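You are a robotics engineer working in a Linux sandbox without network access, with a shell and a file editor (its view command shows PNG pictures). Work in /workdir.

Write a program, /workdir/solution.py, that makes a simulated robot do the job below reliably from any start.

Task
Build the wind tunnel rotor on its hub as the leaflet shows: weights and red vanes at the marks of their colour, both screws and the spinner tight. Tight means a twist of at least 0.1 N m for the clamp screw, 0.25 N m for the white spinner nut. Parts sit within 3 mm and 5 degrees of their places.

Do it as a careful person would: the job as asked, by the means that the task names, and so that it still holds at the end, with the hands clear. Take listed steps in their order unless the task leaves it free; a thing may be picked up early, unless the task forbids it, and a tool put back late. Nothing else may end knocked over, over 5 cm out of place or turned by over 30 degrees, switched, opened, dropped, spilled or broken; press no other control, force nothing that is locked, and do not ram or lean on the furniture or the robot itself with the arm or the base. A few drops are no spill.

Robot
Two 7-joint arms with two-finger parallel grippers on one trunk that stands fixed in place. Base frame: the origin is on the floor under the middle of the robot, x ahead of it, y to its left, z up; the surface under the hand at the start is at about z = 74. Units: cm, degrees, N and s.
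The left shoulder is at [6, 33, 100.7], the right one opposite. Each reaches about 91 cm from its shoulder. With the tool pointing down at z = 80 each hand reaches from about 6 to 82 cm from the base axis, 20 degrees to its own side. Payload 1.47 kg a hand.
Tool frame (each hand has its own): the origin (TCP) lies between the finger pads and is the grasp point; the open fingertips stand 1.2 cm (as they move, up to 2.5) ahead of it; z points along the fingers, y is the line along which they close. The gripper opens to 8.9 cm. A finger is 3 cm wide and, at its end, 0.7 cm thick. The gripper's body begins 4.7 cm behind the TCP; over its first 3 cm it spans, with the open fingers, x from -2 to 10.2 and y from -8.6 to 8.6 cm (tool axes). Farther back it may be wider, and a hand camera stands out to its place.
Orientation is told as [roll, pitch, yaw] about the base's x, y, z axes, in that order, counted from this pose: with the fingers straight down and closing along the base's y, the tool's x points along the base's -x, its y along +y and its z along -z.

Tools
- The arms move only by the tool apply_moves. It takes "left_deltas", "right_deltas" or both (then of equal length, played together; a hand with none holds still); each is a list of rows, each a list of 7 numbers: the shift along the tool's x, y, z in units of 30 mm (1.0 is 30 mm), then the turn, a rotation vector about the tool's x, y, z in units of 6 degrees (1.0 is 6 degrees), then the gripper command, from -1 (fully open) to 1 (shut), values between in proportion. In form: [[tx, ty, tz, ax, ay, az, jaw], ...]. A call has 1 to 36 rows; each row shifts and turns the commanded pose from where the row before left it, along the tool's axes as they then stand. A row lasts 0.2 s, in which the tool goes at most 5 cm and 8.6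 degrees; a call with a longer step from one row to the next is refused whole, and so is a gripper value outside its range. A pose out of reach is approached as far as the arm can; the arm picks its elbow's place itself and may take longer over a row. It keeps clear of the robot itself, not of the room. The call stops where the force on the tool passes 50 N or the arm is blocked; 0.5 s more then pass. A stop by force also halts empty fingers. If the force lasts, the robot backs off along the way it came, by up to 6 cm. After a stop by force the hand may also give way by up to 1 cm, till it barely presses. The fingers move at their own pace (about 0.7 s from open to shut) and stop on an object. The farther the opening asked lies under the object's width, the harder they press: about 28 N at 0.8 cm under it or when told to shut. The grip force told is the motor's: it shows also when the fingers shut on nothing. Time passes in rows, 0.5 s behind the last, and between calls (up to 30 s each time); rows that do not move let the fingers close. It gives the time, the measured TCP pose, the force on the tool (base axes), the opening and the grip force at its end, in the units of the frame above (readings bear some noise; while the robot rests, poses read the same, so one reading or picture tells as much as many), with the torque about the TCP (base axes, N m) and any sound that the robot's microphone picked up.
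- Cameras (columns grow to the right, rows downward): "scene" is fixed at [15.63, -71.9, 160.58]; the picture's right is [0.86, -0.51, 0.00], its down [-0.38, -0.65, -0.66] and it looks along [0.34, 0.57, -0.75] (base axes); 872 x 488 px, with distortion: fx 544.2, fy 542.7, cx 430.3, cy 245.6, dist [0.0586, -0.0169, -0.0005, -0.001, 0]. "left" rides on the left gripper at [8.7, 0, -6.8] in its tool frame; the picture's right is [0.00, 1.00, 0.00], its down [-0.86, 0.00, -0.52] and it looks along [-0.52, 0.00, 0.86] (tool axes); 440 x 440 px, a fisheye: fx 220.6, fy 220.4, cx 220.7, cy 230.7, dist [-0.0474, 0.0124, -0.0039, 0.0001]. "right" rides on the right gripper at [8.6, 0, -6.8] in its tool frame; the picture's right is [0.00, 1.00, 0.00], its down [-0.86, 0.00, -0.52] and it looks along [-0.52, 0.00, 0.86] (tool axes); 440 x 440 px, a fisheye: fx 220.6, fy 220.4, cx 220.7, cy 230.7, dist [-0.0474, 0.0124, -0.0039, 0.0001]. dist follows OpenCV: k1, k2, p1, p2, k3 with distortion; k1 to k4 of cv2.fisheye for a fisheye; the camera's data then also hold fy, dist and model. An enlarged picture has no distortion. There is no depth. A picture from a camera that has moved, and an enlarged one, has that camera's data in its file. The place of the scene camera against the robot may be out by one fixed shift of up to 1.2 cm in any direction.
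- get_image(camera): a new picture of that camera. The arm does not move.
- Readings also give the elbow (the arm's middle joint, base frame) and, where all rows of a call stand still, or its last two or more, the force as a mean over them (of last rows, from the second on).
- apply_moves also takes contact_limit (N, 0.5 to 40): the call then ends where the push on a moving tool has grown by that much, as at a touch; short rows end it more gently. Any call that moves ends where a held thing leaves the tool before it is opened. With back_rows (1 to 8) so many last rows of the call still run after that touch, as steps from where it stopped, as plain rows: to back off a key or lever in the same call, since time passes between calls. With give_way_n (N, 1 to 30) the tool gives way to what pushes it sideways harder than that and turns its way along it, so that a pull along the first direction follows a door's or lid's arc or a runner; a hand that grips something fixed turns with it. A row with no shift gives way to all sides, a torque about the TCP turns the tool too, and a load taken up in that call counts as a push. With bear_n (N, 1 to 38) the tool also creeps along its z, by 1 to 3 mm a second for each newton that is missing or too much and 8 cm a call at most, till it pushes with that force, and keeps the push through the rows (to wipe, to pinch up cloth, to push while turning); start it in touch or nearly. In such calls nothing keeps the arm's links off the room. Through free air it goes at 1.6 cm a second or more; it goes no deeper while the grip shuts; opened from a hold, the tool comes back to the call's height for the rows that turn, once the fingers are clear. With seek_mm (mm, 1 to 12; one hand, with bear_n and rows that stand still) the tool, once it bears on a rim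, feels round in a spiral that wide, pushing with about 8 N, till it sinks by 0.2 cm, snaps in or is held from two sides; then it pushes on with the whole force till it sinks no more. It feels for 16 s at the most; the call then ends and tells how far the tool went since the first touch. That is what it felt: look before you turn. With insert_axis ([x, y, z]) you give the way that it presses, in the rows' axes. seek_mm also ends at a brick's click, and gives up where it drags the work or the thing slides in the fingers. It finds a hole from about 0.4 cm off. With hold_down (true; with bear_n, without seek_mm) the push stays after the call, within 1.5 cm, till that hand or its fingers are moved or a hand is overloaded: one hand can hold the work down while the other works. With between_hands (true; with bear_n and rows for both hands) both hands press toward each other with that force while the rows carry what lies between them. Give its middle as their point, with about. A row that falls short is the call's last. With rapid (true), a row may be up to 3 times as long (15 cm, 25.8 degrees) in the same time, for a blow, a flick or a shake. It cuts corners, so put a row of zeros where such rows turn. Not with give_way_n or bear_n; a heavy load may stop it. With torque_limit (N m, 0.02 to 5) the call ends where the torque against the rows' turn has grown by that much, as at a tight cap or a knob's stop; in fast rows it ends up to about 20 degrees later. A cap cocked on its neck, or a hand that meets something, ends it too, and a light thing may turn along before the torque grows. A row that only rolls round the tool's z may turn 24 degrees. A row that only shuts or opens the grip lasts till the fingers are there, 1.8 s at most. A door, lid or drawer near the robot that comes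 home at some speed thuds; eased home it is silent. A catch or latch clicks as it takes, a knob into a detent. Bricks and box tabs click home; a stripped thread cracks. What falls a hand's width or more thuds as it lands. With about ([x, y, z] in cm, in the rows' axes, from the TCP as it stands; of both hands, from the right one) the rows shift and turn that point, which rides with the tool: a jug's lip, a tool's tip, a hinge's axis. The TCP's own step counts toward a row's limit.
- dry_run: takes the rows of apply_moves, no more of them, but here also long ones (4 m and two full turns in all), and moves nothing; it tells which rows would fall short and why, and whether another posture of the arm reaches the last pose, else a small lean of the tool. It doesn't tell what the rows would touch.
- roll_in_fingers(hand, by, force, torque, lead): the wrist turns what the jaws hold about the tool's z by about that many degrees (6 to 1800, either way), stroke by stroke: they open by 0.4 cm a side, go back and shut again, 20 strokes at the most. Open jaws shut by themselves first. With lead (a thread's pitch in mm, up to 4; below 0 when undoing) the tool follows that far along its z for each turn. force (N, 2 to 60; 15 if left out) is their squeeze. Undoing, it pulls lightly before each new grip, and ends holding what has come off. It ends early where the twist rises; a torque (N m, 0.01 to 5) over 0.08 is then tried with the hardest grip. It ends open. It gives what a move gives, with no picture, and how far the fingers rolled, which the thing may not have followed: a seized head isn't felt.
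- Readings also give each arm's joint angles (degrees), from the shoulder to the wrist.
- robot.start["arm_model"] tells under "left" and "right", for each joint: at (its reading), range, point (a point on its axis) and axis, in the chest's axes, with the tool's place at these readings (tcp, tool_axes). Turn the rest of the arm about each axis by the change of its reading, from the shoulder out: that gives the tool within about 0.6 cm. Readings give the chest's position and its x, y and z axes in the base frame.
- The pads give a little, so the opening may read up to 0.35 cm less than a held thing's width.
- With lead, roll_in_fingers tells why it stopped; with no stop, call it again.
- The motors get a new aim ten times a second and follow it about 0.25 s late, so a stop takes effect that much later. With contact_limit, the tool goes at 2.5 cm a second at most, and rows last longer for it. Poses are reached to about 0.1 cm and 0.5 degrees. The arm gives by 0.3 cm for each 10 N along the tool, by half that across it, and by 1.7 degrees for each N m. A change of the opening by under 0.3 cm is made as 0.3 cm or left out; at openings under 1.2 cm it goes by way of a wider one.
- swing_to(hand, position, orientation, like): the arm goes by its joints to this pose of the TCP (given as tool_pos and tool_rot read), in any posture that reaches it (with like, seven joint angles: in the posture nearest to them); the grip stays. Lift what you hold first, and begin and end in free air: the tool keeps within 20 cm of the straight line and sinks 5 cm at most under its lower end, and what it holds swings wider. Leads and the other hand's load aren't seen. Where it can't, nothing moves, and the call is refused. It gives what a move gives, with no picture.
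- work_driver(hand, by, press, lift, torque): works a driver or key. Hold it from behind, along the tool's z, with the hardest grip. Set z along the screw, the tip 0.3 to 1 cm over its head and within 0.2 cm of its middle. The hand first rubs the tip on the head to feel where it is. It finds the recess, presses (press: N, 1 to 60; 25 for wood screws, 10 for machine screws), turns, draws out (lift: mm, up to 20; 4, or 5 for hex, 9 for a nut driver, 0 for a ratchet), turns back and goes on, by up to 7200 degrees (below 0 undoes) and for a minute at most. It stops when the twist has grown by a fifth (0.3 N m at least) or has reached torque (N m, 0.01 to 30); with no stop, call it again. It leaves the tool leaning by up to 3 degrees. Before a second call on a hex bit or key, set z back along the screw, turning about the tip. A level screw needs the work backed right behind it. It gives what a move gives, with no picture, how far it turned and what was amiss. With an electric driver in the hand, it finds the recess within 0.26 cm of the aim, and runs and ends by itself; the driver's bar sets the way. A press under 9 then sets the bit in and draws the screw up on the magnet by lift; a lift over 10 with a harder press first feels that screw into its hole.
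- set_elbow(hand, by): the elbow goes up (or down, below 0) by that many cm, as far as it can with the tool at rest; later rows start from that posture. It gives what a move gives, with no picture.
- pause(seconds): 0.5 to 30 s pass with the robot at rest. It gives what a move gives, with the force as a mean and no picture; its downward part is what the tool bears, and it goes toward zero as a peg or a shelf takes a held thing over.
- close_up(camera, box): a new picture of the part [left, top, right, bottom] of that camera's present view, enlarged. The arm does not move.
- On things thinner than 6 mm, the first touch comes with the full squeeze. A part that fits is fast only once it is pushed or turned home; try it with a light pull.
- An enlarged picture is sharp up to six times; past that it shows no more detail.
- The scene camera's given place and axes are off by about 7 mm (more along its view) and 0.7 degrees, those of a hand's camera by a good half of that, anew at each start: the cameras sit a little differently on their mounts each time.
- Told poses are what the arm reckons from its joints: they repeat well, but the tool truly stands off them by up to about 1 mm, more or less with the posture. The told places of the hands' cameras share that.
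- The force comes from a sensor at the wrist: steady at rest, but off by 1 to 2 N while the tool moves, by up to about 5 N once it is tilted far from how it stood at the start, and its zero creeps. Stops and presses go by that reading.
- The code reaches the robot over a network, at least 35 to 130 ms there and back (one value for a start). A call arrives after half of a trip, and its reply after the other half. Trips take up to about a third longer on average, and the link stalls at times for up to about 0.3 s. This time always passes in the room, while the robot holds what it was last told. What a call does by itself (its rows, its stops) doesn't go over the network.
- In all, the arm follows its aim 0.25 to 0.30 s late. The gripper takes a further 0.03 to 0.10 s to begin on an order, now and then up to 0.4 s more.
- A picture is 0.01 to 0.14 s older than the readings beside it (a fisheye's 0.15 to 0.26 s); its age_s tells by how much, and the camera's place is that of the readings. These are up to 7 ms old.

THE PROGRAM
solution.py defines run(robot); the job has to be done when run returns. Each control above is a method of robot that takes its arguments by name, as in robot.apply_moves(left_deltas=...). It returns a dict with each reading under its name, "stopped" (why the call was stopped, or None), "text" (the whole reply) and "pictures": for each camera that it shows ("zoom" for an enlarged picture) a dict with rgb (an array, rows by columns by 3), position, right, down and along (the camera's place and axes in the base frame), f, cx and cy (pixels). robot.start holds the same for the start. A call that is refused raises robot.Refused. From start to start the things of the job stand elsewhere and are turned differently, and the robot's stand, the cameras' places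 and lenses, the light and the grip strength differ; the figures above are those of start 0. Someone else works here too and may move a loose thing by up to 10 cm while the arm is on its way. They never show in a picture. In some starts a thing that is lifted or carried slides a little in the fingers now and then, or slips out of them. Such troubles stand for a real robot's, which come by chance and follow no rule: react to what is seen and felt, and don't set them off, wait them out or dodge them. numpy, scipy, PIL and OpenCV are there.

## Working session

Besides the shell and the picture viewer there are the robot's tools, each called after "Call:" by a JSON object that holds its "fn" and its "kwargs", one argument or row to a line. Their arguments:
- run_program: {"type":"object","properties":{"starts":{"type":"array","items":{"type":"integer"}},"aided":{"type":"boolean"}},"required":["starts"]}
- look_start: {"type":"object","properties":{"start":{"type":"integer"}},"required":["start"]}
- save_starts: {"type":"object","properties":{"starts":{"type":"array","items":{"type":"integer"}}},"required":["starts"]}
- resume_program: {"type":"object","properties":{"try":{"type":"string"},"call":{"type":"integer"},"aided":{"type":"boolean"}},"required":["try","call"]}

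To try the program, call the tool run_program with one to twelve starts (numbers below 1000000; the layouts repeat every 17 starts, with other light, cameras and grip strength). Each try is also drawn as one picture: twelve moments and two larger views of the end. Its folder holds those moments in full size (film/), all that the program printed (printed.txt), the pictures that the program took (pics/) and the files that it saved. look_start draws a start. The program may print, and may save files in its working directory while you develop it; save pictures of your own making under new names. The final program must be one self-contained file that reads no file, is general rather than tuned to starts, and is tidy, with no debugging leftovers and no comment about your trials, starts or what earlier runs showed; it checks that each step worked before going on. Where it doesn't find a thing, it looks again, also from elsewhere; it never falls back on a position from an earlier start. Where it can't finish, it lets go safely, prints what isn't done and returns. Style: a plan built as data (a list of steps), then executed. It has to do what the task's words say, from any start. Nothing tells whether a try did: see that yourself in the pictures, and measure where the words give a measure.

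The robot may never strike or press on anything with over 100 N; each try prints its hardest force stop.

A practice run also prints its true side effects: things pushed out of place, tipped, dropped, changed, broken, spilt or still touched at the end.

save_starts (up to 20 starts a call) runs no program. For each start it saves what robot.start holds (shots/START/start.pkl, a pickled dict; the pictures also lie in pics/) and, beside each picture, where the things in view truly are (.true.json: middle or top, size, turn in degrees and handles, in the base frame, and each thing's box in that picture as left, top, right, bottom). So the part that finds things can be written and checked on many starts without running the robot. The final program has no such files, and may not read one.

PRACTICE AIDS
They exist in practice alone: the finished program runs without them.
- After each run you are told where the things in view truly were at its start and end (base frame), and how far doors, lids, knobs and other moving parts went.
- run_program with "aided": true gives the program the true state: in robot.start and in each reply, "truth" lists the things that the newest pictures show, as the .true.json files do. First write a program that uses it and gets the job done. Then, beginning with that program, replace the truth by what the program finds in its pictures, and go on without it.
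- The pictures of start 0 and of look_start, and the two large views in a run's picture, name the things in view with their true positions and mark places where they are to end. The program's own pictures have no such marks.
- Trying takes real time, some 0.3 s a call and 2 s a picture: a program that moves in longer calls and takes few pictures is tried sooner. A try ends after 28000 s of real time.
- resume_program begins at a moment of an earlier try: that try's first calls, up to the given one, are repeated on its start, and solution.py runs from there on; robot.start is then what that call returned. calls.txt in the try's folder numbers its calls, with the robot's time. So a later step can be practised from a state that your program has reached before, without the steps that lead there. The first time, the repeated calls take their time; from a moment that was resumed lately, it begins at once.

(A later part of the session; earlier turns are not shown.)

Call:
{"fn": "run_program", "kwargs": {
  "starts": [0,1,2,3,4,5,6,7,8,9,10,11],
  "aided": true
}}

```text
start 0: the program ran to its end; ended at 89 s after 56 calls; force stops 0; side effects: none; picture: runs/006_start0/film.png
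truly, at the start (base frame, cm): brass balance weight middle [32.3, 41.5, 75.4], turned -33.0 degrees; brass balance weight middle [36.3, 12.9, 76.0], turned -51.0 degrees; blue balance weight middle [37.5, 31.7, 75.4], turned 97.0 degrees; blue balance weight middle [38.9, 9.6, 76.0], turned -51.0 degrees; steel dowel pin middle [49.7, 24.7, 76.2], turned -67.0 degrees; steel dowel pin middle [36.9, 18.8, 76.8], turned -51.0 degrees; black rotor vane middle [58.2, -33.3, 76.6], turned -76.0 degrees; black rotor vane middle [70.4, -30.3, 76.6], turned -76.0 degrees; red gauge vane middle [43.5, -16.6, 75.1], turned 77.0 degrees; black rotor vane middle [62.2, -32.3, 76.6], turned -76.0 degrees; black rotor vane middle [74.5, -29.3, 76.6], turned -76.0 degrees; black rotor vane middle [54.1, -34.3, 76.6], turned -76.0 degrees; red gauge vane middle [67.1, -3.5, 75.1], turned 136.0 degrees; black rotor vane middle [45.5, -27.4, 75.1], turned 14.0 degrees; rotor clamp disc middle [61.4, 15.4, 75.0], turned 8.0 degrees; yellow power ring middle [47.4, 31.1, 74.9], turned 30.0 degrees
truly, at the end (base frame, cm): brass balance weight middle [32.3, 41.5, 75.4], turned -33.0 degrees; brass balance weight middle [36.3, 12.9, 76.0], turned -51.0 degrees; blue balance weight middle [37.5, 31.7, 75.4], turned 97.0 degrees; blue balance weight middle [38.9, 9.6, 76.0], turned -51.0 degrees; steel dowel pin middle [49.7, 24.7, 76.2], turned -67.0 degrees; steel dowel pin middle [36.9, 18.8, 76.8], turned -51.0 degrees; black rotor vane middle [58.2, -33.3, 76.6], turned -76.0 degrees; black rotor vane middle [70.4, -30.3, 76.6], turned -76.0 degrees; red gauge vane middle [43.5, -16.6, 75.1], turned 77.0 degrees; black rotor vane middle [62.2, -32.3, 76.6], turned -76.0 degrees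; black rotor vane middle [74.5, -29.3, 76.6], turned -76.0 degrees; black rotor vane middle [54.1, -34.3, 76.6], turned -76.0 degrees; red gauge vane middle [67.1, -3.5, 75.1], turned 136.0 degrees; black rotor vane middle [45.5, -27.4, 75.1], turned 14.0 degrees; rotor clamp disc middle [61.4, 15.4, 75.0], turned 8.0 degrees; yellow power ring middle [47.4, 31.1, 74.9], turned 30.0 degrees
True
True
left [54.39 -6.36 80.49] 36.98 0.98 [ 0.28  0.02 -0.01] [ 0.02  0.14 -0.47]
right [54.44 -6.23 80.66] 36.61 1.00 [-0.01 -0.03 -0.77] [-0.2  -0.23 -0.42]

start 1: the program ran to its end; ended at 85 s after 56 calls; force stops 0; side effects: none; picture: runs/006_start1/film.png
truly, at the start (base frame, cm): brass balance weight middle [33.4, 19.1, 76.0], turned -76.0 degrees; brass balance weight middle [30.1, 8.5, 75.4], turned 18.0 degrees; blue balance weight middle [34.4, 15.0, 76.0], turned -76.0 degrees; blue balance weight middle [38.8, -0.3, 75.4], turned -139.0 degrees; steel dowel pin middle [37.4, 20.1, 76.8], turned -76.0 degrees; steel dowel pin middle [38.5, 16.0, 76.8], turned -76.0 degrees; black rotor vane middle [53.8, -33.7, 75.1], turned -172.0 degrees; black rotor vane middle [70.9, -40.3, 76.6], turned -77.0 degrees; red gauge vane middle [50.4, -45.1, 76.6], turned -77.0 degrees; black rotor vane middle [62.7, -42.2, 76.6], turned -77.0 degrees; black rotor vane middle [77.4, -12.5, 75.1], turned 79.0 degrees; black rotor vane middle [54.5, -44.1, 76.6], turned -77.0 degrees; red gauge vane middle [68.4, -24.8, 75.1], turned 54.0 degrees; black rotor vane middle [48.8, -26.7, 75.2], turned 27.0 degrees; rotor clamp disc middle [56.1, 18.3, 75.0], turned 110.0 degrees; yellow power ring middle [42.9, 36.3, 74.9], turned 131.0 degrees
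truly, at the end (base frame, cm): brass balance weight middle [33.4, 19.1, 76.0], turned -76.0 degrees; brass balance weight middle [30.1, 8.5, 75.4], turned 18.0 degrees; blue balance weight middle [34.4, 15.0, 76.0], turned -76.0 degrees; blue balance weight middle [38.8, -0.3, 75.4], turned -139.0 degrees; steel dowel pin middle [37.4, 20.1, 76.8], turned -76.0 degrees; steel dowel pin middle [38.5, 16.0, 76.8], turned -76.0 degrees; black rotor vane middle [53.8, -33.7, 75.1], turned -172.0 degrees; black rotor vane middle [70.9, -40.3, 76.6], turned -77.0 degrees; red gauge vane middle [50.4, -45.1, 76.6], turned -77.0 degrees; black rotor vane middle [62.7, -42.2, 76.6], turned -77.0 degrees; black rotor vane middle [77.4, -12.5, 75.1], turned 79.0 degrees; black rotor vane middle [54.5, -44.1, 76.6], turned -77.0 degrees; red gauge vane middle [68.4, -24.8, 75.1], turned 54.0 degrees; black rotor vane middle [48.8, -26.7, 75.2], turned 27.0 degrees; rotor clamp disc middle [56.1, 18.3, 75.0], turned 110.0 degrees; yellow power ring middle [42.9, 36.3, 74.9], turned 131.0 degrees
True
True
left [ 56.34 -15.57  80.6 ] 35.43 1.00 [ 0.33  0.18 -0.06] [ 0.17 -0.18 -0.03]
right [ 56.37 -15.59  80.67] 35.66 0.98 [ 0.03  0.03 -0.69] [-0.1  -0.14 -0.13]

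start 2: the program ran to its end; ended at 82 s after 56 calls; force stops 0; side effects: none; picture: runs/006_start2/film.png
truly, at the start (base frame, cm): brass balance weight middle [46.3, 46.2, 75.4], turned -178.0 degrees; brass balance weight middle [35.4, 28.1, 75.4], turned 158.0 degrees; blue balance weight middle [31.8, 39.3, 75.4], turned -44.0 degrees; blue balance weight middle [53.6, 19.0, 75.4], turned 30.0 degrees; steel dowel pin middle [41.2, 47.4, 76.2], turned 42.0 degrees; steel dowel pin middle [42.0, 36.4, 76.8], turned -82.0 degrees; black rotor vane middle [62.0, -20.5, 76.6], turned -81.0 degrees; black rotor vane middle [74.4, -18.6, 76.6], turned -81.0 degrees; red gauge vane middle [53.7, -21.7, 76.6], turned -81.0 degrees; black rotor vane middle [50.8, -7.0, 75.1], turned 142.0 degrees; black rotor vane middle [76.2, -2.1, 75.1], turned 26.0 degrees; black rotor vane middle [57.8, -21.1, 76.6], turned -81.0 degrees; red gauge vane middle [70.3, -19.2, 76.6], turned -81.0 degrees; black rotor vane middle [49.5, -22.4, 76.6], turned -81.0 degrees; rotor clamp disc middle [66.3, 24.7, 75.0], turned -64.0 degrees; yellow power ring middle [64.5, 45.4, 74.9], turned -71.0 degrees
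truly, at the end (base frame, cm): brass balance weight middle [46.3, 46.2, 75.4], turned -178.0 degrees; brass balance weight middle [35.4, 28.1, 75.4], turned 158.0 degrees; blue balance weight middle [31.8, 39.3, 75.4], turned -44.0 degrees; blue balance weight middle [53.6, 19.0, 75.4], turned 30.0 degrees; steel dowel pin middle [41.2, 47.4, 76.2], turned 42.0 degrees; steel dowel pin middle [42.0, 36.4, 76.8], turned -82.0 degrees; black rotor vane middle [62.0, -20.5, 76.6], turned -81.0 degrees; black rotor vane middle [74.4, -18.6, 76.6], turned -81.0 degrees; red gauge vane middle [53.7, -21.7, 76.6], turned -81.0 degrees; black rotor vane middle [50.8, -7.0, 75.1], turned 142.0 degrees; black rotor vane middle [76.2, -2.1, 75.1], turned 26.0 degrees; black rotor vane middle [57.8, -21.1, 76.6], turned -81.0 degrees; red gauge vane middle [70.3, -19.2, 76.6], turned -81.0 degrees; black rotor vane middle [49.5, -22.4, 76.6], turned -81.0 degrees; rotor clamp disc middle [66.3, 24.7, 75.0], turned -64.0 degrees; yellow power ring middle [64.5, 45.4, 74.9], turned -71.0 degrees
True
True
left [56.83  6.55 80.65] 30.25 0.81 [-0.03 -0.14 -0.64] [-0.16  0.06 -0.06]
right [56.84  6.63 80.6 ] 31.12 0.83 [-0.08  0.13 -0.21] [-0.38  0.31 -0.11]

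start 3: the program ran to its end; ended at 80 s after 52 calls; force stops 0; side effects: none; picture: runs/006_start3/film.png
truly, at the start (base frame, cm): brass balance weight middle [27.9, 15.4, 75.4], turned -176.0 degrees; brass balance weight middle [31.5, 1.4, 75.4], turned -83.0 degrees; blue balance weight middle [32.6, 14.8, 76.0], turned -81.0 degrees; blue balance weight middle [36.9, -3.2, 75.4], turned 45.0 degrees; steel dowel pin middle [40.8, 24.7, 76.2], turned -157.0 degrees; steel dowel pin middle [36.8, 15.5, 76.8], turned -81.0 degrees; black rotor vane middle [52.2, -40.5, 76.6], turned -80.0 degrees; black rotor vane middle [65.4, -13.2, 75.1], turned 53.0 degrees; red gauge vane middle [38.5, -20.6, 75.1], turned 50.0 degrees; black rotor vane middle [56.3, -39.8, 76.6], turned -80.0 degrees; black rotor vane middle [68.7, -37.6, 76.6], turned -80.0 degrees; black rotor vane middle [48.0, -41.2, 76.6], turned -80.0 degrees; red gauge vane middle [60.5, -39.0, 76.6], turned -80.0 degrees; black rotor vane middle [38.1, -45.4, 74.8], turned -69.0 degrees; rotor clamp disc middle [54.4, 5.8, 75.0], turned 19.0 degrees; yellow power ring middle [47.6, 35.2, 74.9], turned -4.0 degrees
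truly, at the end (base frame, cm): brass balance weight middle [27.9, 15.4, 75.4], turned -176.0 degrees; brass balance weight middle [31.5, 1.4, 75.4], turned -83.0 degrees; blue balance weight middle [32.6, 14.8, 76.0], turned -81.0 degrees; blue balance weight middle [36.9, -3.2, 75.4], turned 45.0 degrees; steel dowel pin middle [40.8, 24.7, 76.2], turned -157.0 degrees; steel dowel pin middle [36.8, 15.5, 76.8], turned -81.0 degrees; black rotor vane middle [52.2, -40.5, 76.6], turned -80.0 degrees; black rotor vane middle [65.4, -13.2, 75.1], turned 53.0 degrees; red gauge vane middle [38.5, -20.6, 75.1], turned 50.0 degrees; black rotor vane middle [56.3, -39.8, 76.6], turned -80.0 degrees; black rotor vane middle [68.7, -37.6, 76.6], turned -80.0 degrees; black rotor vane middle [48.0, -41.2, 76.6], turned -80.0 degrees; red gauge vane middle [60.5, -39.0, 76.6], turned -80.0 degrees; black rotor vane middle [38.1, -45.4, 74.8], turned -69.0 degrees; rotor clamp disc middle [54.4, 5.8, 75.0], turned 19.0 degrees; yellow power ring middle [47.6, 35.2, 74.9], turned -4.0 degrees
True
True
left [ 50.96 -15.74  80.74] 30.92 0.97 [-0.28 -0.05 -0.72] [-0.08 -0.13 -0.37]
none
none
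right [ 50.99 -15.87  80.51] 30.56 1.00 [-0.11 -0.16 -1.08] [-0.09 -0.08 -0.06]

start 4: the program ran to its end; ended at 79 s after 52 calls; force stops 0; side effects: none; picture: runs/006_start4/film.png
truly, at the start (base frame, cm): brass balance weight middle [42.4, 31.1, 75.4], turned -169.0 degrees; brass balance weight middle [39.8, 15.7, 76.0], turned -107.0 degrees; blue balance weight middle [33.4, 21.8, 75.4], turned 57.0 degrees; blue balance weight middle [31.9, 15.1, 75.4], turned -33.0 degrees; steel dowel pin middle [41.3, 37.6, 76.2], turned 6.0 degrees; steel dowel pin middle [33.2, 26.9, 76.2], turned 14.0 degrees; black rotor vane middle [44.7, -38.8, 76.6], turned -99.0 degrees; black rotor vane middle [67.2, -22.4, 75.1], turned -97.0 degrees; red gauge vane middle [36.4, -37.5, 76.6], turned -99.0 degrees; black rotor vane middle [50.7, -23.8, 75.1], turned 138.0 degrees; black rotor vane middle [61.3, -41.4, 76.6], turned -99.0 degrees; black rotor vane middle [40.5, -38.1, 76.6], turned -99.0 degrees; red gauge vane middle [53.0, -40.1, 76.6], turned -99.0 degrees; black rotor vane middle [34.6, -19.8, 75.1], turned 80.0 degrees; rotor clamp disc middle [63.7, 2.5, 75.0], turned 179.0 degrees; yellow power ring middle [50.7, 46.8, 74.9], turned 88.0 degrees
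truly, at the end (base frame, cm): brass balance weight middle [42.4, 31.1, 75.4], turned -169.0 degrees; brass balance weight middle [39.8, 15.7, 76.0], turned -107.0 degrees; blue balance weight middle [33.4, 21.8, 75.4], turned 57.0 degrees; blue balance weight middle [31.9, 15.1, 75.4], turned -33.0 degrees; steel dowel pin middle [41.3, 37.6, 76.2], turned 6.0 degrees; steel dowel pin middle [33.2, 26.9, 76.2], turned 14.0 degrees; black rotor vane middle [44.7, -38.8, 76.6], turned -99.0 degrees; black rotor vane middle [67.2, -22.4, 75.1], turned -97.0 degrees; red gauge vane middle [36.4, -37.5, 76.6], turned -99.0 degrees; black rotor vane middle [50.7, -23.8, 75.1], turned 138.0 degrees; black rotor vane middle [61.3, -41.4, 76.6], turned -99.0 degrees; black rotor vane middle [40.5, -38.1, 76.6], turned -99.0 degrees; red gauge vane middle [53.0, -40.1, 76.6], turned -99.0 degrees; black rotor vane middle [34.6, -19.8, 75.1], turned 80.0 degrees; rotor clamp disc middle [63.7, 2.5, 75.0], turned 179.0 degrees; yellow power ring middle [50.7, 46.8, 74.9], turned 88.0 degrees
True
True
left [49.59 -9.62 80.69] 20.86 0.96 [-0.09 -0.08 -0.69] [ 0.71  0.37 -0.51]
none
none
right [49.55 -9.59 80.5 ] 20.44 1.00 [ 0.01  0.03 -0.77] [-0.24  0.1   0.14]

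start 5: the program ran to its end; ended at 85 s after 56 calls; force stops 0; side effects: none; picture: runs/006_start5/film.png
truly, at the start (base frame, cm): brass balance weight middle [43.3, 22.0, 75.4], turned -14.0 degrees; brass balance weight middle [52.8, 15.1, 76.0], turned -60.0 degrees; blue balance weight middle [50.7, 18.7, 76.0], turned -60.0 degrees; blue balance weight middle [48.2, -1.3, 75.4], turned -54.0 degrees; steel dowel pin middle [52.2, 24.5, 76.8], turned -60.0 degrees; steel dowel pin middle [54.3, 20.9, 76.8], turned -60.0 degrees; black rotor vane middle [58.6, -39.7, 76.6], turned -90.0 degrees; black rotor vane middle [71.2, -39.5, 76.6], turned -90.0 degrees; red gauge vane middle [50.2, -39.7, 76.6], turned -90.0 degrees; black rotor vane middle [62.8, -39.6, 76.6], turned -90.0 degrees; black rotor vane middle [79.1, -37.4, 74.9], turned 87.0 degrees; black rotor vane middle [54.4, -39.7, 76.6], turned -90.0 degrees; red gauge vane middle [71.9, -27.6, 75.1], turned -163.0 degrees; black rotor vane middle [44.9, -44.5, 75.2], turned -91.0 degrees; rotor clamp disc middle [72.5, 5.5, 75.0], turned 77.0 degrees; yellow power ring middle [75.5, 21.6, 74.9], turned 35.0 degrees
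truly, at the end (base frame, cm): brass balance weight middle [43.3, 22.0, 75.4], turned -14.0 degrees; brass balance weight middle [52.8, 15.1, 76.0], turned -60.0 degrees; blue balance weight middle [50.7, 18.7, 76.0], turned -60.0 degrees; blue balance weight middle [48.2, -1.3, 75.4], turned -54.0 degrees; steel dowel pin middle [52.2, 24.5, 76.8], turned -60.0 degrees; steel dowel pin middle [54.3, 20.9, 76.8], turned -60.0 degrees; black rotor vane middle [58.6, -39.7, 76.6], turned -90.0 degrees; black rotor vane middle [71.2, -39.5, 76.6], turned -90.0 degrees; red gauge vane middle [50.2, -39.7, 76.6], turned -90.0 degrees; black rotor vane middle [62.8, -39.6, 76.6], turned -90.0 degrees; black rotor vane middle [79.1, -37.4, 74.9], turned 87.0 degrees; black rotor vane middle [54.4, -39.7, 76.6], turned -90.0 degrees; red gauge vane middle [71.9, -27.6, 75.1], turned -163.0 degrees; black rotor vane middle [44.9, -44.5, 75.2], turned -91.0 degrees; rotor clamp disc middle [72.5, 5.5, 75.0], turned 77.0 degrees; yellow power ring middle [75.5, 21.6, 74.9], turned 35.0 degrees
True
True
left [ 60.5  -12.84  80.71] 23.11 0.99 [-0.14 -0.39 -0.01] [ 0.18  0.44 -0.58]
right [ 60.59 -12.87  80.62] 23.34 0.90 [-0.56  0.41 -0.4 ] [-0.28  0.87 -0.54]

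start 6: the program ran to its end; ended at 86 s after 56 calls; force stops 0; side effects: none; picture: runs/006_start6/film.png
truly, at the start (base frame, cm): brass balance weight middle [46.0, 22.0, 75.4], turned -128.0 degrees; brass balance weight middle [53.8, 20.3, 76.0], turned -109.0 degrees; blue balance weight middle [45.0, 9.0, 75.4], turned 21.0 degrees; blue balance weight middle [43.7, 18.0, 75.4], turned -29.0 degrees; steel dowel pin middle [47.5, 17.0, 76.2], turned -40.0 degrees; steel dowel pin middle [59.1, 23.0, 76.8], turned -109.0 degrees; black rotor vane middle [56.3, -38.8, 76.6], turned -90.0 degrees; black rotor vane middle [68.9, -38.7, 76.6], turned -90.0 degrees; red gauge vane middle [47.9, -38.8, 76.6], turned -90.0 degrees; black rotor vane middle [61.6, -27.4, 75.1], turned -144.0 degrees; black rotor vane middle [82.5, -34.8, 75.1], turned -72.0 degrees; black rotor vane middle [52.1, -38.8, 76.6], turned -90.0 degrees; red gauge vane middle [64.7, -38.7, 76.6], turned -90.0 degrees; black rotor vane middle [48.0, -26.6, 75.1], turned -6.0 degrees; rotor clamp disc middle [73.4, 12.5, 75.0], turned -89.0 degrees; yellow power ring middle [74.1, 32.7, 74.9], turned 126.0 degrees
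truly, at the end (base frame, cm): brass balance weight middle [46.0, 22.0, 75.4], turned -128.0 degrees; brass balance weight middle [53.8, 20.3, 76.0], turned -109.0 degrees; blue balance weight middle [45.0, 9.0, 75.4], turned 21.0 degrees; blue balance weight middle [43.7, 18.0, 75.4], turned -29.0 degrees; steel dowel pin middle [47.5, 17.0, 76.2], turned -40.0 degrees; steel dowel pin middle [59.1, 23.0, 76.8], turned -109.0 degrees; black rotor vane middle [56.3, -38.8, 76.6], turned -90.0 degrees; black rotor vane middle [68.9, -38.7, 76.6], turned -90.0 degrees; red gauge vane middle [47.9, -38.8, 76.6], turned -90.0 degrees; black rotor vane middle [61.6, -27.4, 75.1], turned -144.0 degrees; black rotor vane middle [82.5, -34.8, 75.1], turned -72.0 degrees; black rotor vane middle [52.1, -38.8, 76.6], turned -90.0 degrees; red gauge vane middle [64.7, -38.7, 76.6], turned -90.0 degrees; black rotor vane middle [48.0, -26.6, 75.1], turned -6.0 degrees; rotor clamp disc middle [73.4, 12.5, 75.0], turned -89.0 degrees; yellow power ring middle [74.1, 32.7, 74.9], turned 126.0 degrees
True
True
left [ 60.23 -10.63  80.62] 21.18 0.90 [-0.22  0.07 -0.88] [ 0.22  0.4  -0.73]
right [ 60.28 -10.6   80.64] 20.75 1.00 [-0.44  0.16 -1.02] [-0.17  0.25  0.08]

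start 7: the program ran to its end; ended at 88 s after 56 calls; force stops 0; side effects: none; picture: runs/006_start7/film.png
truly, at the start (base frame, cm): brass balance weight middle [33.0, 17.3, 75.4], turned -167.0 degrees; brass balance weight middle [29.8, 20.3, 75.4], turned 83.0 degrees; blue balance weight middle [33.8, 25.7, 75.4], turned -77.0 degrees; blue balance weight middle [32.3, 5.7, 75.4], turned -16.0 degrees; steel dowel pin middle [33.7, 22.3, 76.2], turned -159.0 degrees; steel dowel pin middle [44.7, 27.8, 76.8], turned -72.0 degrees; black rotor vane middle [58.6, -33.8, 76.6], turned -85.0 degrees; black rotor vane middle [71.5, -11.9, 75.1], turned -11.0 degrees; red gauge vane middle [38.4, -23.7, 75.1], turned 160.0 degrees; black rotor vane middle [62.8, -33.5, 76.6], turned -85.0 degrees; black rotor vane middle [80.2, -37.2, 75.1], turned -87.0 degrees; black rotor vane middle [54.4, -34.2, 76.6], turned -85.0 degrees; red gauge vane middle [67.0, -33.1, 76.6], turned -85.0 degrees; black rotor vane middle [44.6, -39.6, 75.2], turned -79.0 degrees; rotor clamp disc middle [61.1, 12.9, 75.0], turned -170.0 degrees; yellow power ring middle [65.3, 27.4, 74.9], turned -9.0 degrees
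truly, at the end (base frame, cm): brass balance weight middle [33.0, 17.3, 75.4], turned -167.0 degrees; brass balance weight middle [29.8, 20.3, 75.4], turned 83.0 degrees; blue balance weight middle [33.8, 25.7, 75.4], turned -77.0 degrees; blue balance weight middle [32.3, 5.7, 75.4], turned -16.0 degrees; steel dowel pin middle [33.7, 22.3, 76.2], turned -159.0 degrees; steel dowel pin middle [44.7, 27.8, 76.8], turned -72.0 degrees; black rotor vane middle [58.6, -33.8, 76.6], turned -85.0 degrees; black rotor vane middle [71.5, -11.9, 75.1], turned -11.0 degrees; red gauge vane middle [38.4, -23.7, 75.1], turned 160.0 degrees; black rotor vane middle [62.8, -33.5, 76.6], turned -85.0 degrees; black rotor vane middle [80.2, -37.2, 75.1], turned -87.0 degrees; black rotor vane middle [54.4, -34.2, 76.6], turned -85.0 degrees; red gauge vane middle [67.0, -33.1, 76.6], turned -85.0 degrees; black rotor vane middle [44.6, -39.6, 75.2], turned -79.0 degrees; rotor clamp disc middle [61.1, 12.9, 75.0], turned -170.0 degrees; yellow power ring middle [65.3, 27.4, 74.9], turned -9.0 degrees
True
True
left [49.03 -6.38 80.63] 30.51 0.99 [-0.18 -0.03 -0.62] [0.09 0.32 0.12]
right [49.03 -6.32 80.61] 30.62 0.92 [ 0.52  0.51 -0.78] [-0.28 -0.12  0.23]

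start 8: the program ran to its end; ended at 78 s after 52 calls; force stops 0; side effects: none; picture: runs/006_start8/film.png
truly, at the start (base frame, cm): brass balance weight middle [44.1, 11.2, 75.4], turned -48.0 degrees; brass balance weight middle [55.9, -2.2, 76.0], turned -76.0 degrees; blue balance weight middle [38.5, -4.0, 75.4], turned 50.0 degrees; blue balance weight middle [40.9, -24.4, 75.4], turned 118.0 degrees; steel dowel pin middle [58.0, 6.9, 76.8], turned -76.0 degrees; steel dowel pin middle [59.0, 2.9, 76.8], turned -76.0 degrees; black rotor vane middle [43.9, -55.1, 76.6], turned -107.0 degrees; black rotor vane middle [56.0, -58.7, 76.6], turned -107.0 degrees; red gauge vane middle [35.2, -37.9, 75.1], turned 122.0 degrees; black rotor vane middle [47.9, -56.3, 76.6], turned -107.0 degrees; black rotor vane middle [60.4, -62.0, 76.3], turned 78.0 degrees; black rotor vane middle [39.9, -53.9, 76.6], turned -107.0 degrees; red gauge vane middle [53.2, -41.8, 75.1], turned 140.0 degrees; black rotor vane middle [31.8, -51.5, 76.6], turned -107.0 degrees; rotor clamp disc middle [82.4, 19.4, 75.0], turned -152.0 degrees; yellow power ring middle [59.4, -15.7, 74.9], turned 85.0 degrees
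truly, at the end (base frame, cm): brass balance weight middle [44.1, 11.2, 75.4], turned -48.0 degrees; brass balance weight middle [55.9, -2.2, 76.0], turned -76.0 degrees; blue balance weight middle [38.5, -4.0, 75.4], turned 50.0 degrees; blue balance weight middle [40.9, -24.4, 75.4], turned 118.0 degrees; steel dowel pin middle [58.0, 6.9, 76.8], turned -76.0 degrees; steel dowel pin middle [59.0, 2.9, 76.8], turned -76.0 degrees; black rotor vane middle [43.9, -55.1, 76.6], turned -107.0 degrees; black rotor vane middle [56.0, -58.7, 76.6], turned -107.0 degrees; red gauge vane middle [35.2, -37.9, 75.1], turned 122.0 degrees; black rotor vane middle [47.9, -56.3, 76.6], turned -107.0 degrees; black rotor vane middle [60.4, -62.0, 76.3], turned 78.0 degrees; black rotor vane middle [39.9, -53.9, 76.6], turned -107.0 degrees; red gauge vane middle [53.2, -41.8, 75.1], turned 140.0 degrees; black rotor vane middle [31.8, -51.5, 76.6], turned -107.0 degrees; rotor clamp disc middle [82.4, 19.4, 75.0], turned -152.0 degrees; yellow power ring middle [59.4, -15.7, 74.9], turned 85.0 degrees
True
True
left [ 52.42 -27.1   80.65] 9.36 0.96 [ 0.17 -0.53 -0.11] [ 0.26 -0.09 -0.37]
none
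none
right [ 52.51 -27.17  80.67] 9.41 1.00 [-0.49 -0.03 -0.09] [-0.05 -0.34 -0.07]

start 9: the program ran to its end; ended at 80 s after 52 calls; force stops 0; side effects: none; picture: runs/006_start9/film.png
truly, at the start (base frame, cm): brass balance weight middle [38.3, 26.3, 75.4], turned -175.0 degrees; brass balance weight middle [43.3, 10.6, 76.0], turned -76.0 degrees; blue balance weight middle [42.3, 14.7, 76.0], turned -76.0 degrees; blue balance weight middle [30.7, 6.4, 75.4], turned 83.0 degrees; steel dowel pin middle [31.5, 17.3, 76.2], turned -55.0 degrees; steel dowel pin middle [46.4, 15.7, 76.8], turned -76.0 degrees; black rotor vane middle [38.5, -25.3, 75.1], turned -19.0 degrees; black rotor vane middle [62.6, -39.3, 76.6], turned -80.0 degrees; red gauge vane middle [41.9, -43.0, 76.6], turned -80.0 degrees; black rotor vane middle [54.3, -40.7, 76.6], turned -80.0 degrees; black rotor vane middle [61.3, -22.5, 74.9], turned 128.0 degrees; black rotor vane middle [46.1, -42.2, 76.6], turned -80.0 degrees; red gauge vane middle [58.5, -40.0, 76.6], turned -80.0 degrees; black rotor vane middle [37.8, -43.7, 76.6], turned -80.0 degrees; rotor clamp disc middle [61.6, 7.4, 75.0], turned -81.0 degrees; yellow power ring middle [53.4, 28.4, 74.9], turned -108.0 degrees
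truly, at the end (base frame, cm): brass balance weight middle [38.3, 26.3, 75.4], turned -175.0 degrees; brass balance weight middle [43.3, 10.6, 76.0], turned -76.0 degrees; blue balance weight middle [42.3, 14.7, 76.0], turned -76.0 degrees; blue balance weight middle [30.7, 6.4, 75.4], turned 83.0 degrees; steel dowel pin middle [31.5, 17.3, 76.2], turned -55.0 degrees; steel dowel pin middle [46.4, 15.7, 76.8], turned -76.0 degrees; black rotor vane middle [38.5, -25.3, 75.1], turned -19.0 degrees; black rotor vane middle [62.6, -39.3, 76.6], turned -80.0 degrees; red gauge vane middle [41.9, -43.0, 76.6], turned -80.0 degrees; black rotor vane middle [54.3, -40.7, 76.6], turned -80.0 degrees; black rotor vane middle [61.3, -22.5, 74.9], turned 128.0 degrees; black rotor vane middle [46.1, -42.2, 76.6], turned -80.0 degrees; red gauge vane middle [58.5, -40.0, 76.6], turned -80.0 degrees; black rotor vane middle [37.8, -43.7, 76.6], turned -80.0 degrees; rotor clamp disc middle [61.6, 7.4, 75.0], turned -81.0 degrees; yellow power ring middle [53.4, 28.4, 74.9], turned -108.0 degrees
True
True
left [ 49.41 -11.39  80.67] 28.94 0.99 [-0.14 -0.34  0.02] [-0.27  0.34 -0.18]
none
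none
right [ 49.42 -11.34  80.49] 29.21 0.99 [-0.31  0.48 -0.18] [-0.15  0.54  0.15]

start 10: the program ran to its end; ended at 82 s after 52 calls; force stops 0; side effects: none; picture: runs/006_start10/film.png
truly, at the start (base frame, cm): brass balance weight middle [39.7, 32.4, 75.4], turned -137.0 degrees; brass balance weight middle [37.9, 12.2, 76.0], turned -97.0 degrees; blue balance weight middle [33.6, 21.7, 74.7], turned -108.0 degrees; blue balance weight middle [33.7, 12.1, 75.4], turned -80.0 degrees; steel dowel pin middle [42.1, 39.0, 76.2], turned -151.0 degrees; steel dowel pin middle [42.6, 15.9, 76.8], turned -97.0 degrees; black rotor vane middle [45.6, -38.6, 76.6], turned -95.0 degrees; black rotor vane middle [64.7, -48.0, 75.1], turned -128.0 degrees; red gauge vane middle [37.2, -37.9, 76.6], turned -95.0 degrees; black rotor vane middle [49.8, -39.0, 76.6], turned -95.0 degrees; black rotor vane middle [58.7, -30.1, 75.1], turned 167.0 degrees; black rotor vane middle [41.4, -38.2, 76.6], turned -95.0 degrees; red gauge vane middle [54.0, -39.4, 76.6], turned -95.0 degrees; black rotor vane middle [33.1, -37.5, 76.6], turned -95.0 degrees; rotor clamp disc middle [61.4, 12.5, 75.0], turned 35.0 degrees; yellow power ring middle [46.5, 27.7, 74.9], turned 1.0 degrees
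truly, at the end (base frame, cm): brass balance weight middle [39.7, 32.4, 75.4], turned -137.0 degrees; brass balance weight middle [37.9, 12.2, 76.0], turned -97.0 degrees; blue balance weight middle [33.6, 21.7, 74.7], turned -108.0 degrees; blue balance weight middle [33.7, 12.1, 75.4], turned -80.0 degrees; steel dowel pin middle [42.1, 39.0, 76.2], turned -151.0 degrees; steel dowel pin middle [42.6, 15.9, 76.8], turned -97.0 degrees; black rotor vane middle [45.6, -38.6, 76.6], turned -95.0 degrees; black rotor vane middle [64.7, -48.0, 75.1], turned -128.0 degrees; red gauge vane middle [37.2, -37.9, 76.6], turned -95.0 degrees; black rotor vane middle [49.8, -39.0, 76.6], turned -95.0 degrees; black rotor vane middle [58.7, -30.1, 75.1], turned 167.0 degrees; black rotor vane middle [41.4, -38.2, 76.6], turned -95.0 degrees; red gauge vane middle [54.0, -39.4, 76.6], turned -95.0 degrees; black rotor vane middle [33.1, -37.5, 76.6], turned -95.0 degrees; rotor clamp disc middle [61.4, 12.5, 75.0], turned 35.0 degrees; yellow power ring middle [46.5, 27.7, 74.9], turned 1.0 degrees
True
True
left [ 50.11 -12.07  80.62] 17.83 0.98 [ 0.05  0.1  -0.2 ] [ 0.23  0.17 -0.07]
none
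none
right [ 50.09 -12.18  80.65] 17.97 1.00 [0.16 0.61 0.11] [ 0.1  -0.01 -0.14]

start 11: the program ran to its end; ended at 82 s after 54 calls; force stops 0; side effects: none; picture: runs/006_start11/film.png
truly, at the start (base frame, cm): brass balance weight middle [30.1, 22.7, 75.4], turned 53.0 degrees; brass balance weight middle [35.1, 22.8, 76.0], turned -96.0 degrees; blue balance weight middle [35.5, 26.9, 76.0], turned -96.0 degrees; blue balance weight middle [35.4, 12.1, 75.4], turned -84.0 degrees; steel dowel pin middle [48.6, 43.1, 76.2], turned -174.0 degrees; steel dowel pin middle [39.7, 26.5, 76.8], turned -96.0 degrees; black rotor vane middle [39.8, -33.0, 76.6], turned -98.0 degrees; black rotor vane middle [52.3, -34.7, 76.6], turned -98.0 degrees; red gauge vane middle [31.5, -31.9, 76.6], turned -98.0 degrees; black rotor vane middle [44.0, -33.6, 76.6], turned -98.0 degrees; black rotor vane middle [67.7, -18.9, 75.1], turned 51.0 degrees; black rotor vane middle [35.7, -32.5, 76.6], turned -98.0 degrees; red gauge vane middle [49.2, -21.7, 75.1], turned -155.0 degrees; black rotor vane middle [27.3, -31.3, 76.6], turned -98.0 degrees; rotor clamp disc middle [71.8, 31.5, 75.0], turned -176.0 degrees; yellow power ring middle [51.8, 13.8, 74.9], turned -39.0 degrees
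truly, at the end (base frame, cm): brass balance weight middle [30.1, 22.7, 75.4], turned 53.0 degrees; brass balance weight middle [35.1, 22.8, 76.0], turned -96.0 degrees; blue balance weight middle [35.5, 26.9, 76.0], turned -96.0 degrees; blue balance weight middle [35.4, 12.1, 75.4], turned -84.0 degrees; steel dowel pin middle [48.6, 43.1, 76.2], turned -174.0 degrees; steel dowel pin middle [39.7, 26.5, 76.8], turned -96.0 degrees; black rotor vane middle [39.8, -33.0, 76.6], turned -98.0 degrees; black rotor vane middle [52.3, -34.7, 76.6], turned -98.0 degrees; red gauge vane middle [31.5, -31.9, 76.6], turned -98.0 degrees; black rotor vane middle [44.0, -33.6, 76.6], turned -98.0 degrees; black rotor vane middle [67.7, -18.9, 75.1], turned 51.0 degrees; black rotor vane middle [35.7, -32.5, 76.6], turned -98.0 degrees; red gauge vane middle [49.2, -21.7, 75.1], turned -155.0 degrees; black rotor vane middle [27.3, -31.3, 76.6], turned -98.0 degrees; rotor clamp disc middle [71.8, 31.5, 75.0], turned -176.0 degrees; yellow power ring middle [51.8, 13.8, 74.9], turned -39.0 degrees
True
True
left [46.9  -5.97 80.58] 17.53 0.98 [ 0.19 -0.06 -0.35] [ 0.07 -0.14 -0.6 ]
none
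right [46.79 -6.08 80.55] 16.62 1.00 [ 0.27  0.28 -0.25] [-0.1   0.14  0.04]
```

```bash
cd /workdir && ls && wc -l src/*.py exp/*.py dev.py
```

```text
__pycache__
ba0.pkl
ba0.py
base0.py
build.sh
dev.py
exp
fitshape.py
fv.py
meas.py
meas2.py
mont.py
pics
runs
shots
solution.py
src
start0
v
  224 src/10_core.py
  208 src/20_fit.py
   79 src/25_models.py
   89 src/27_world.py
  152 src/30_arm.py
   36 src/40_find.py
   18 exp/common.py
   39 exp/geo1.py
   50 exp/mot1.py
   30 exp/surv1.py
   22 dev.py
  947 total
```

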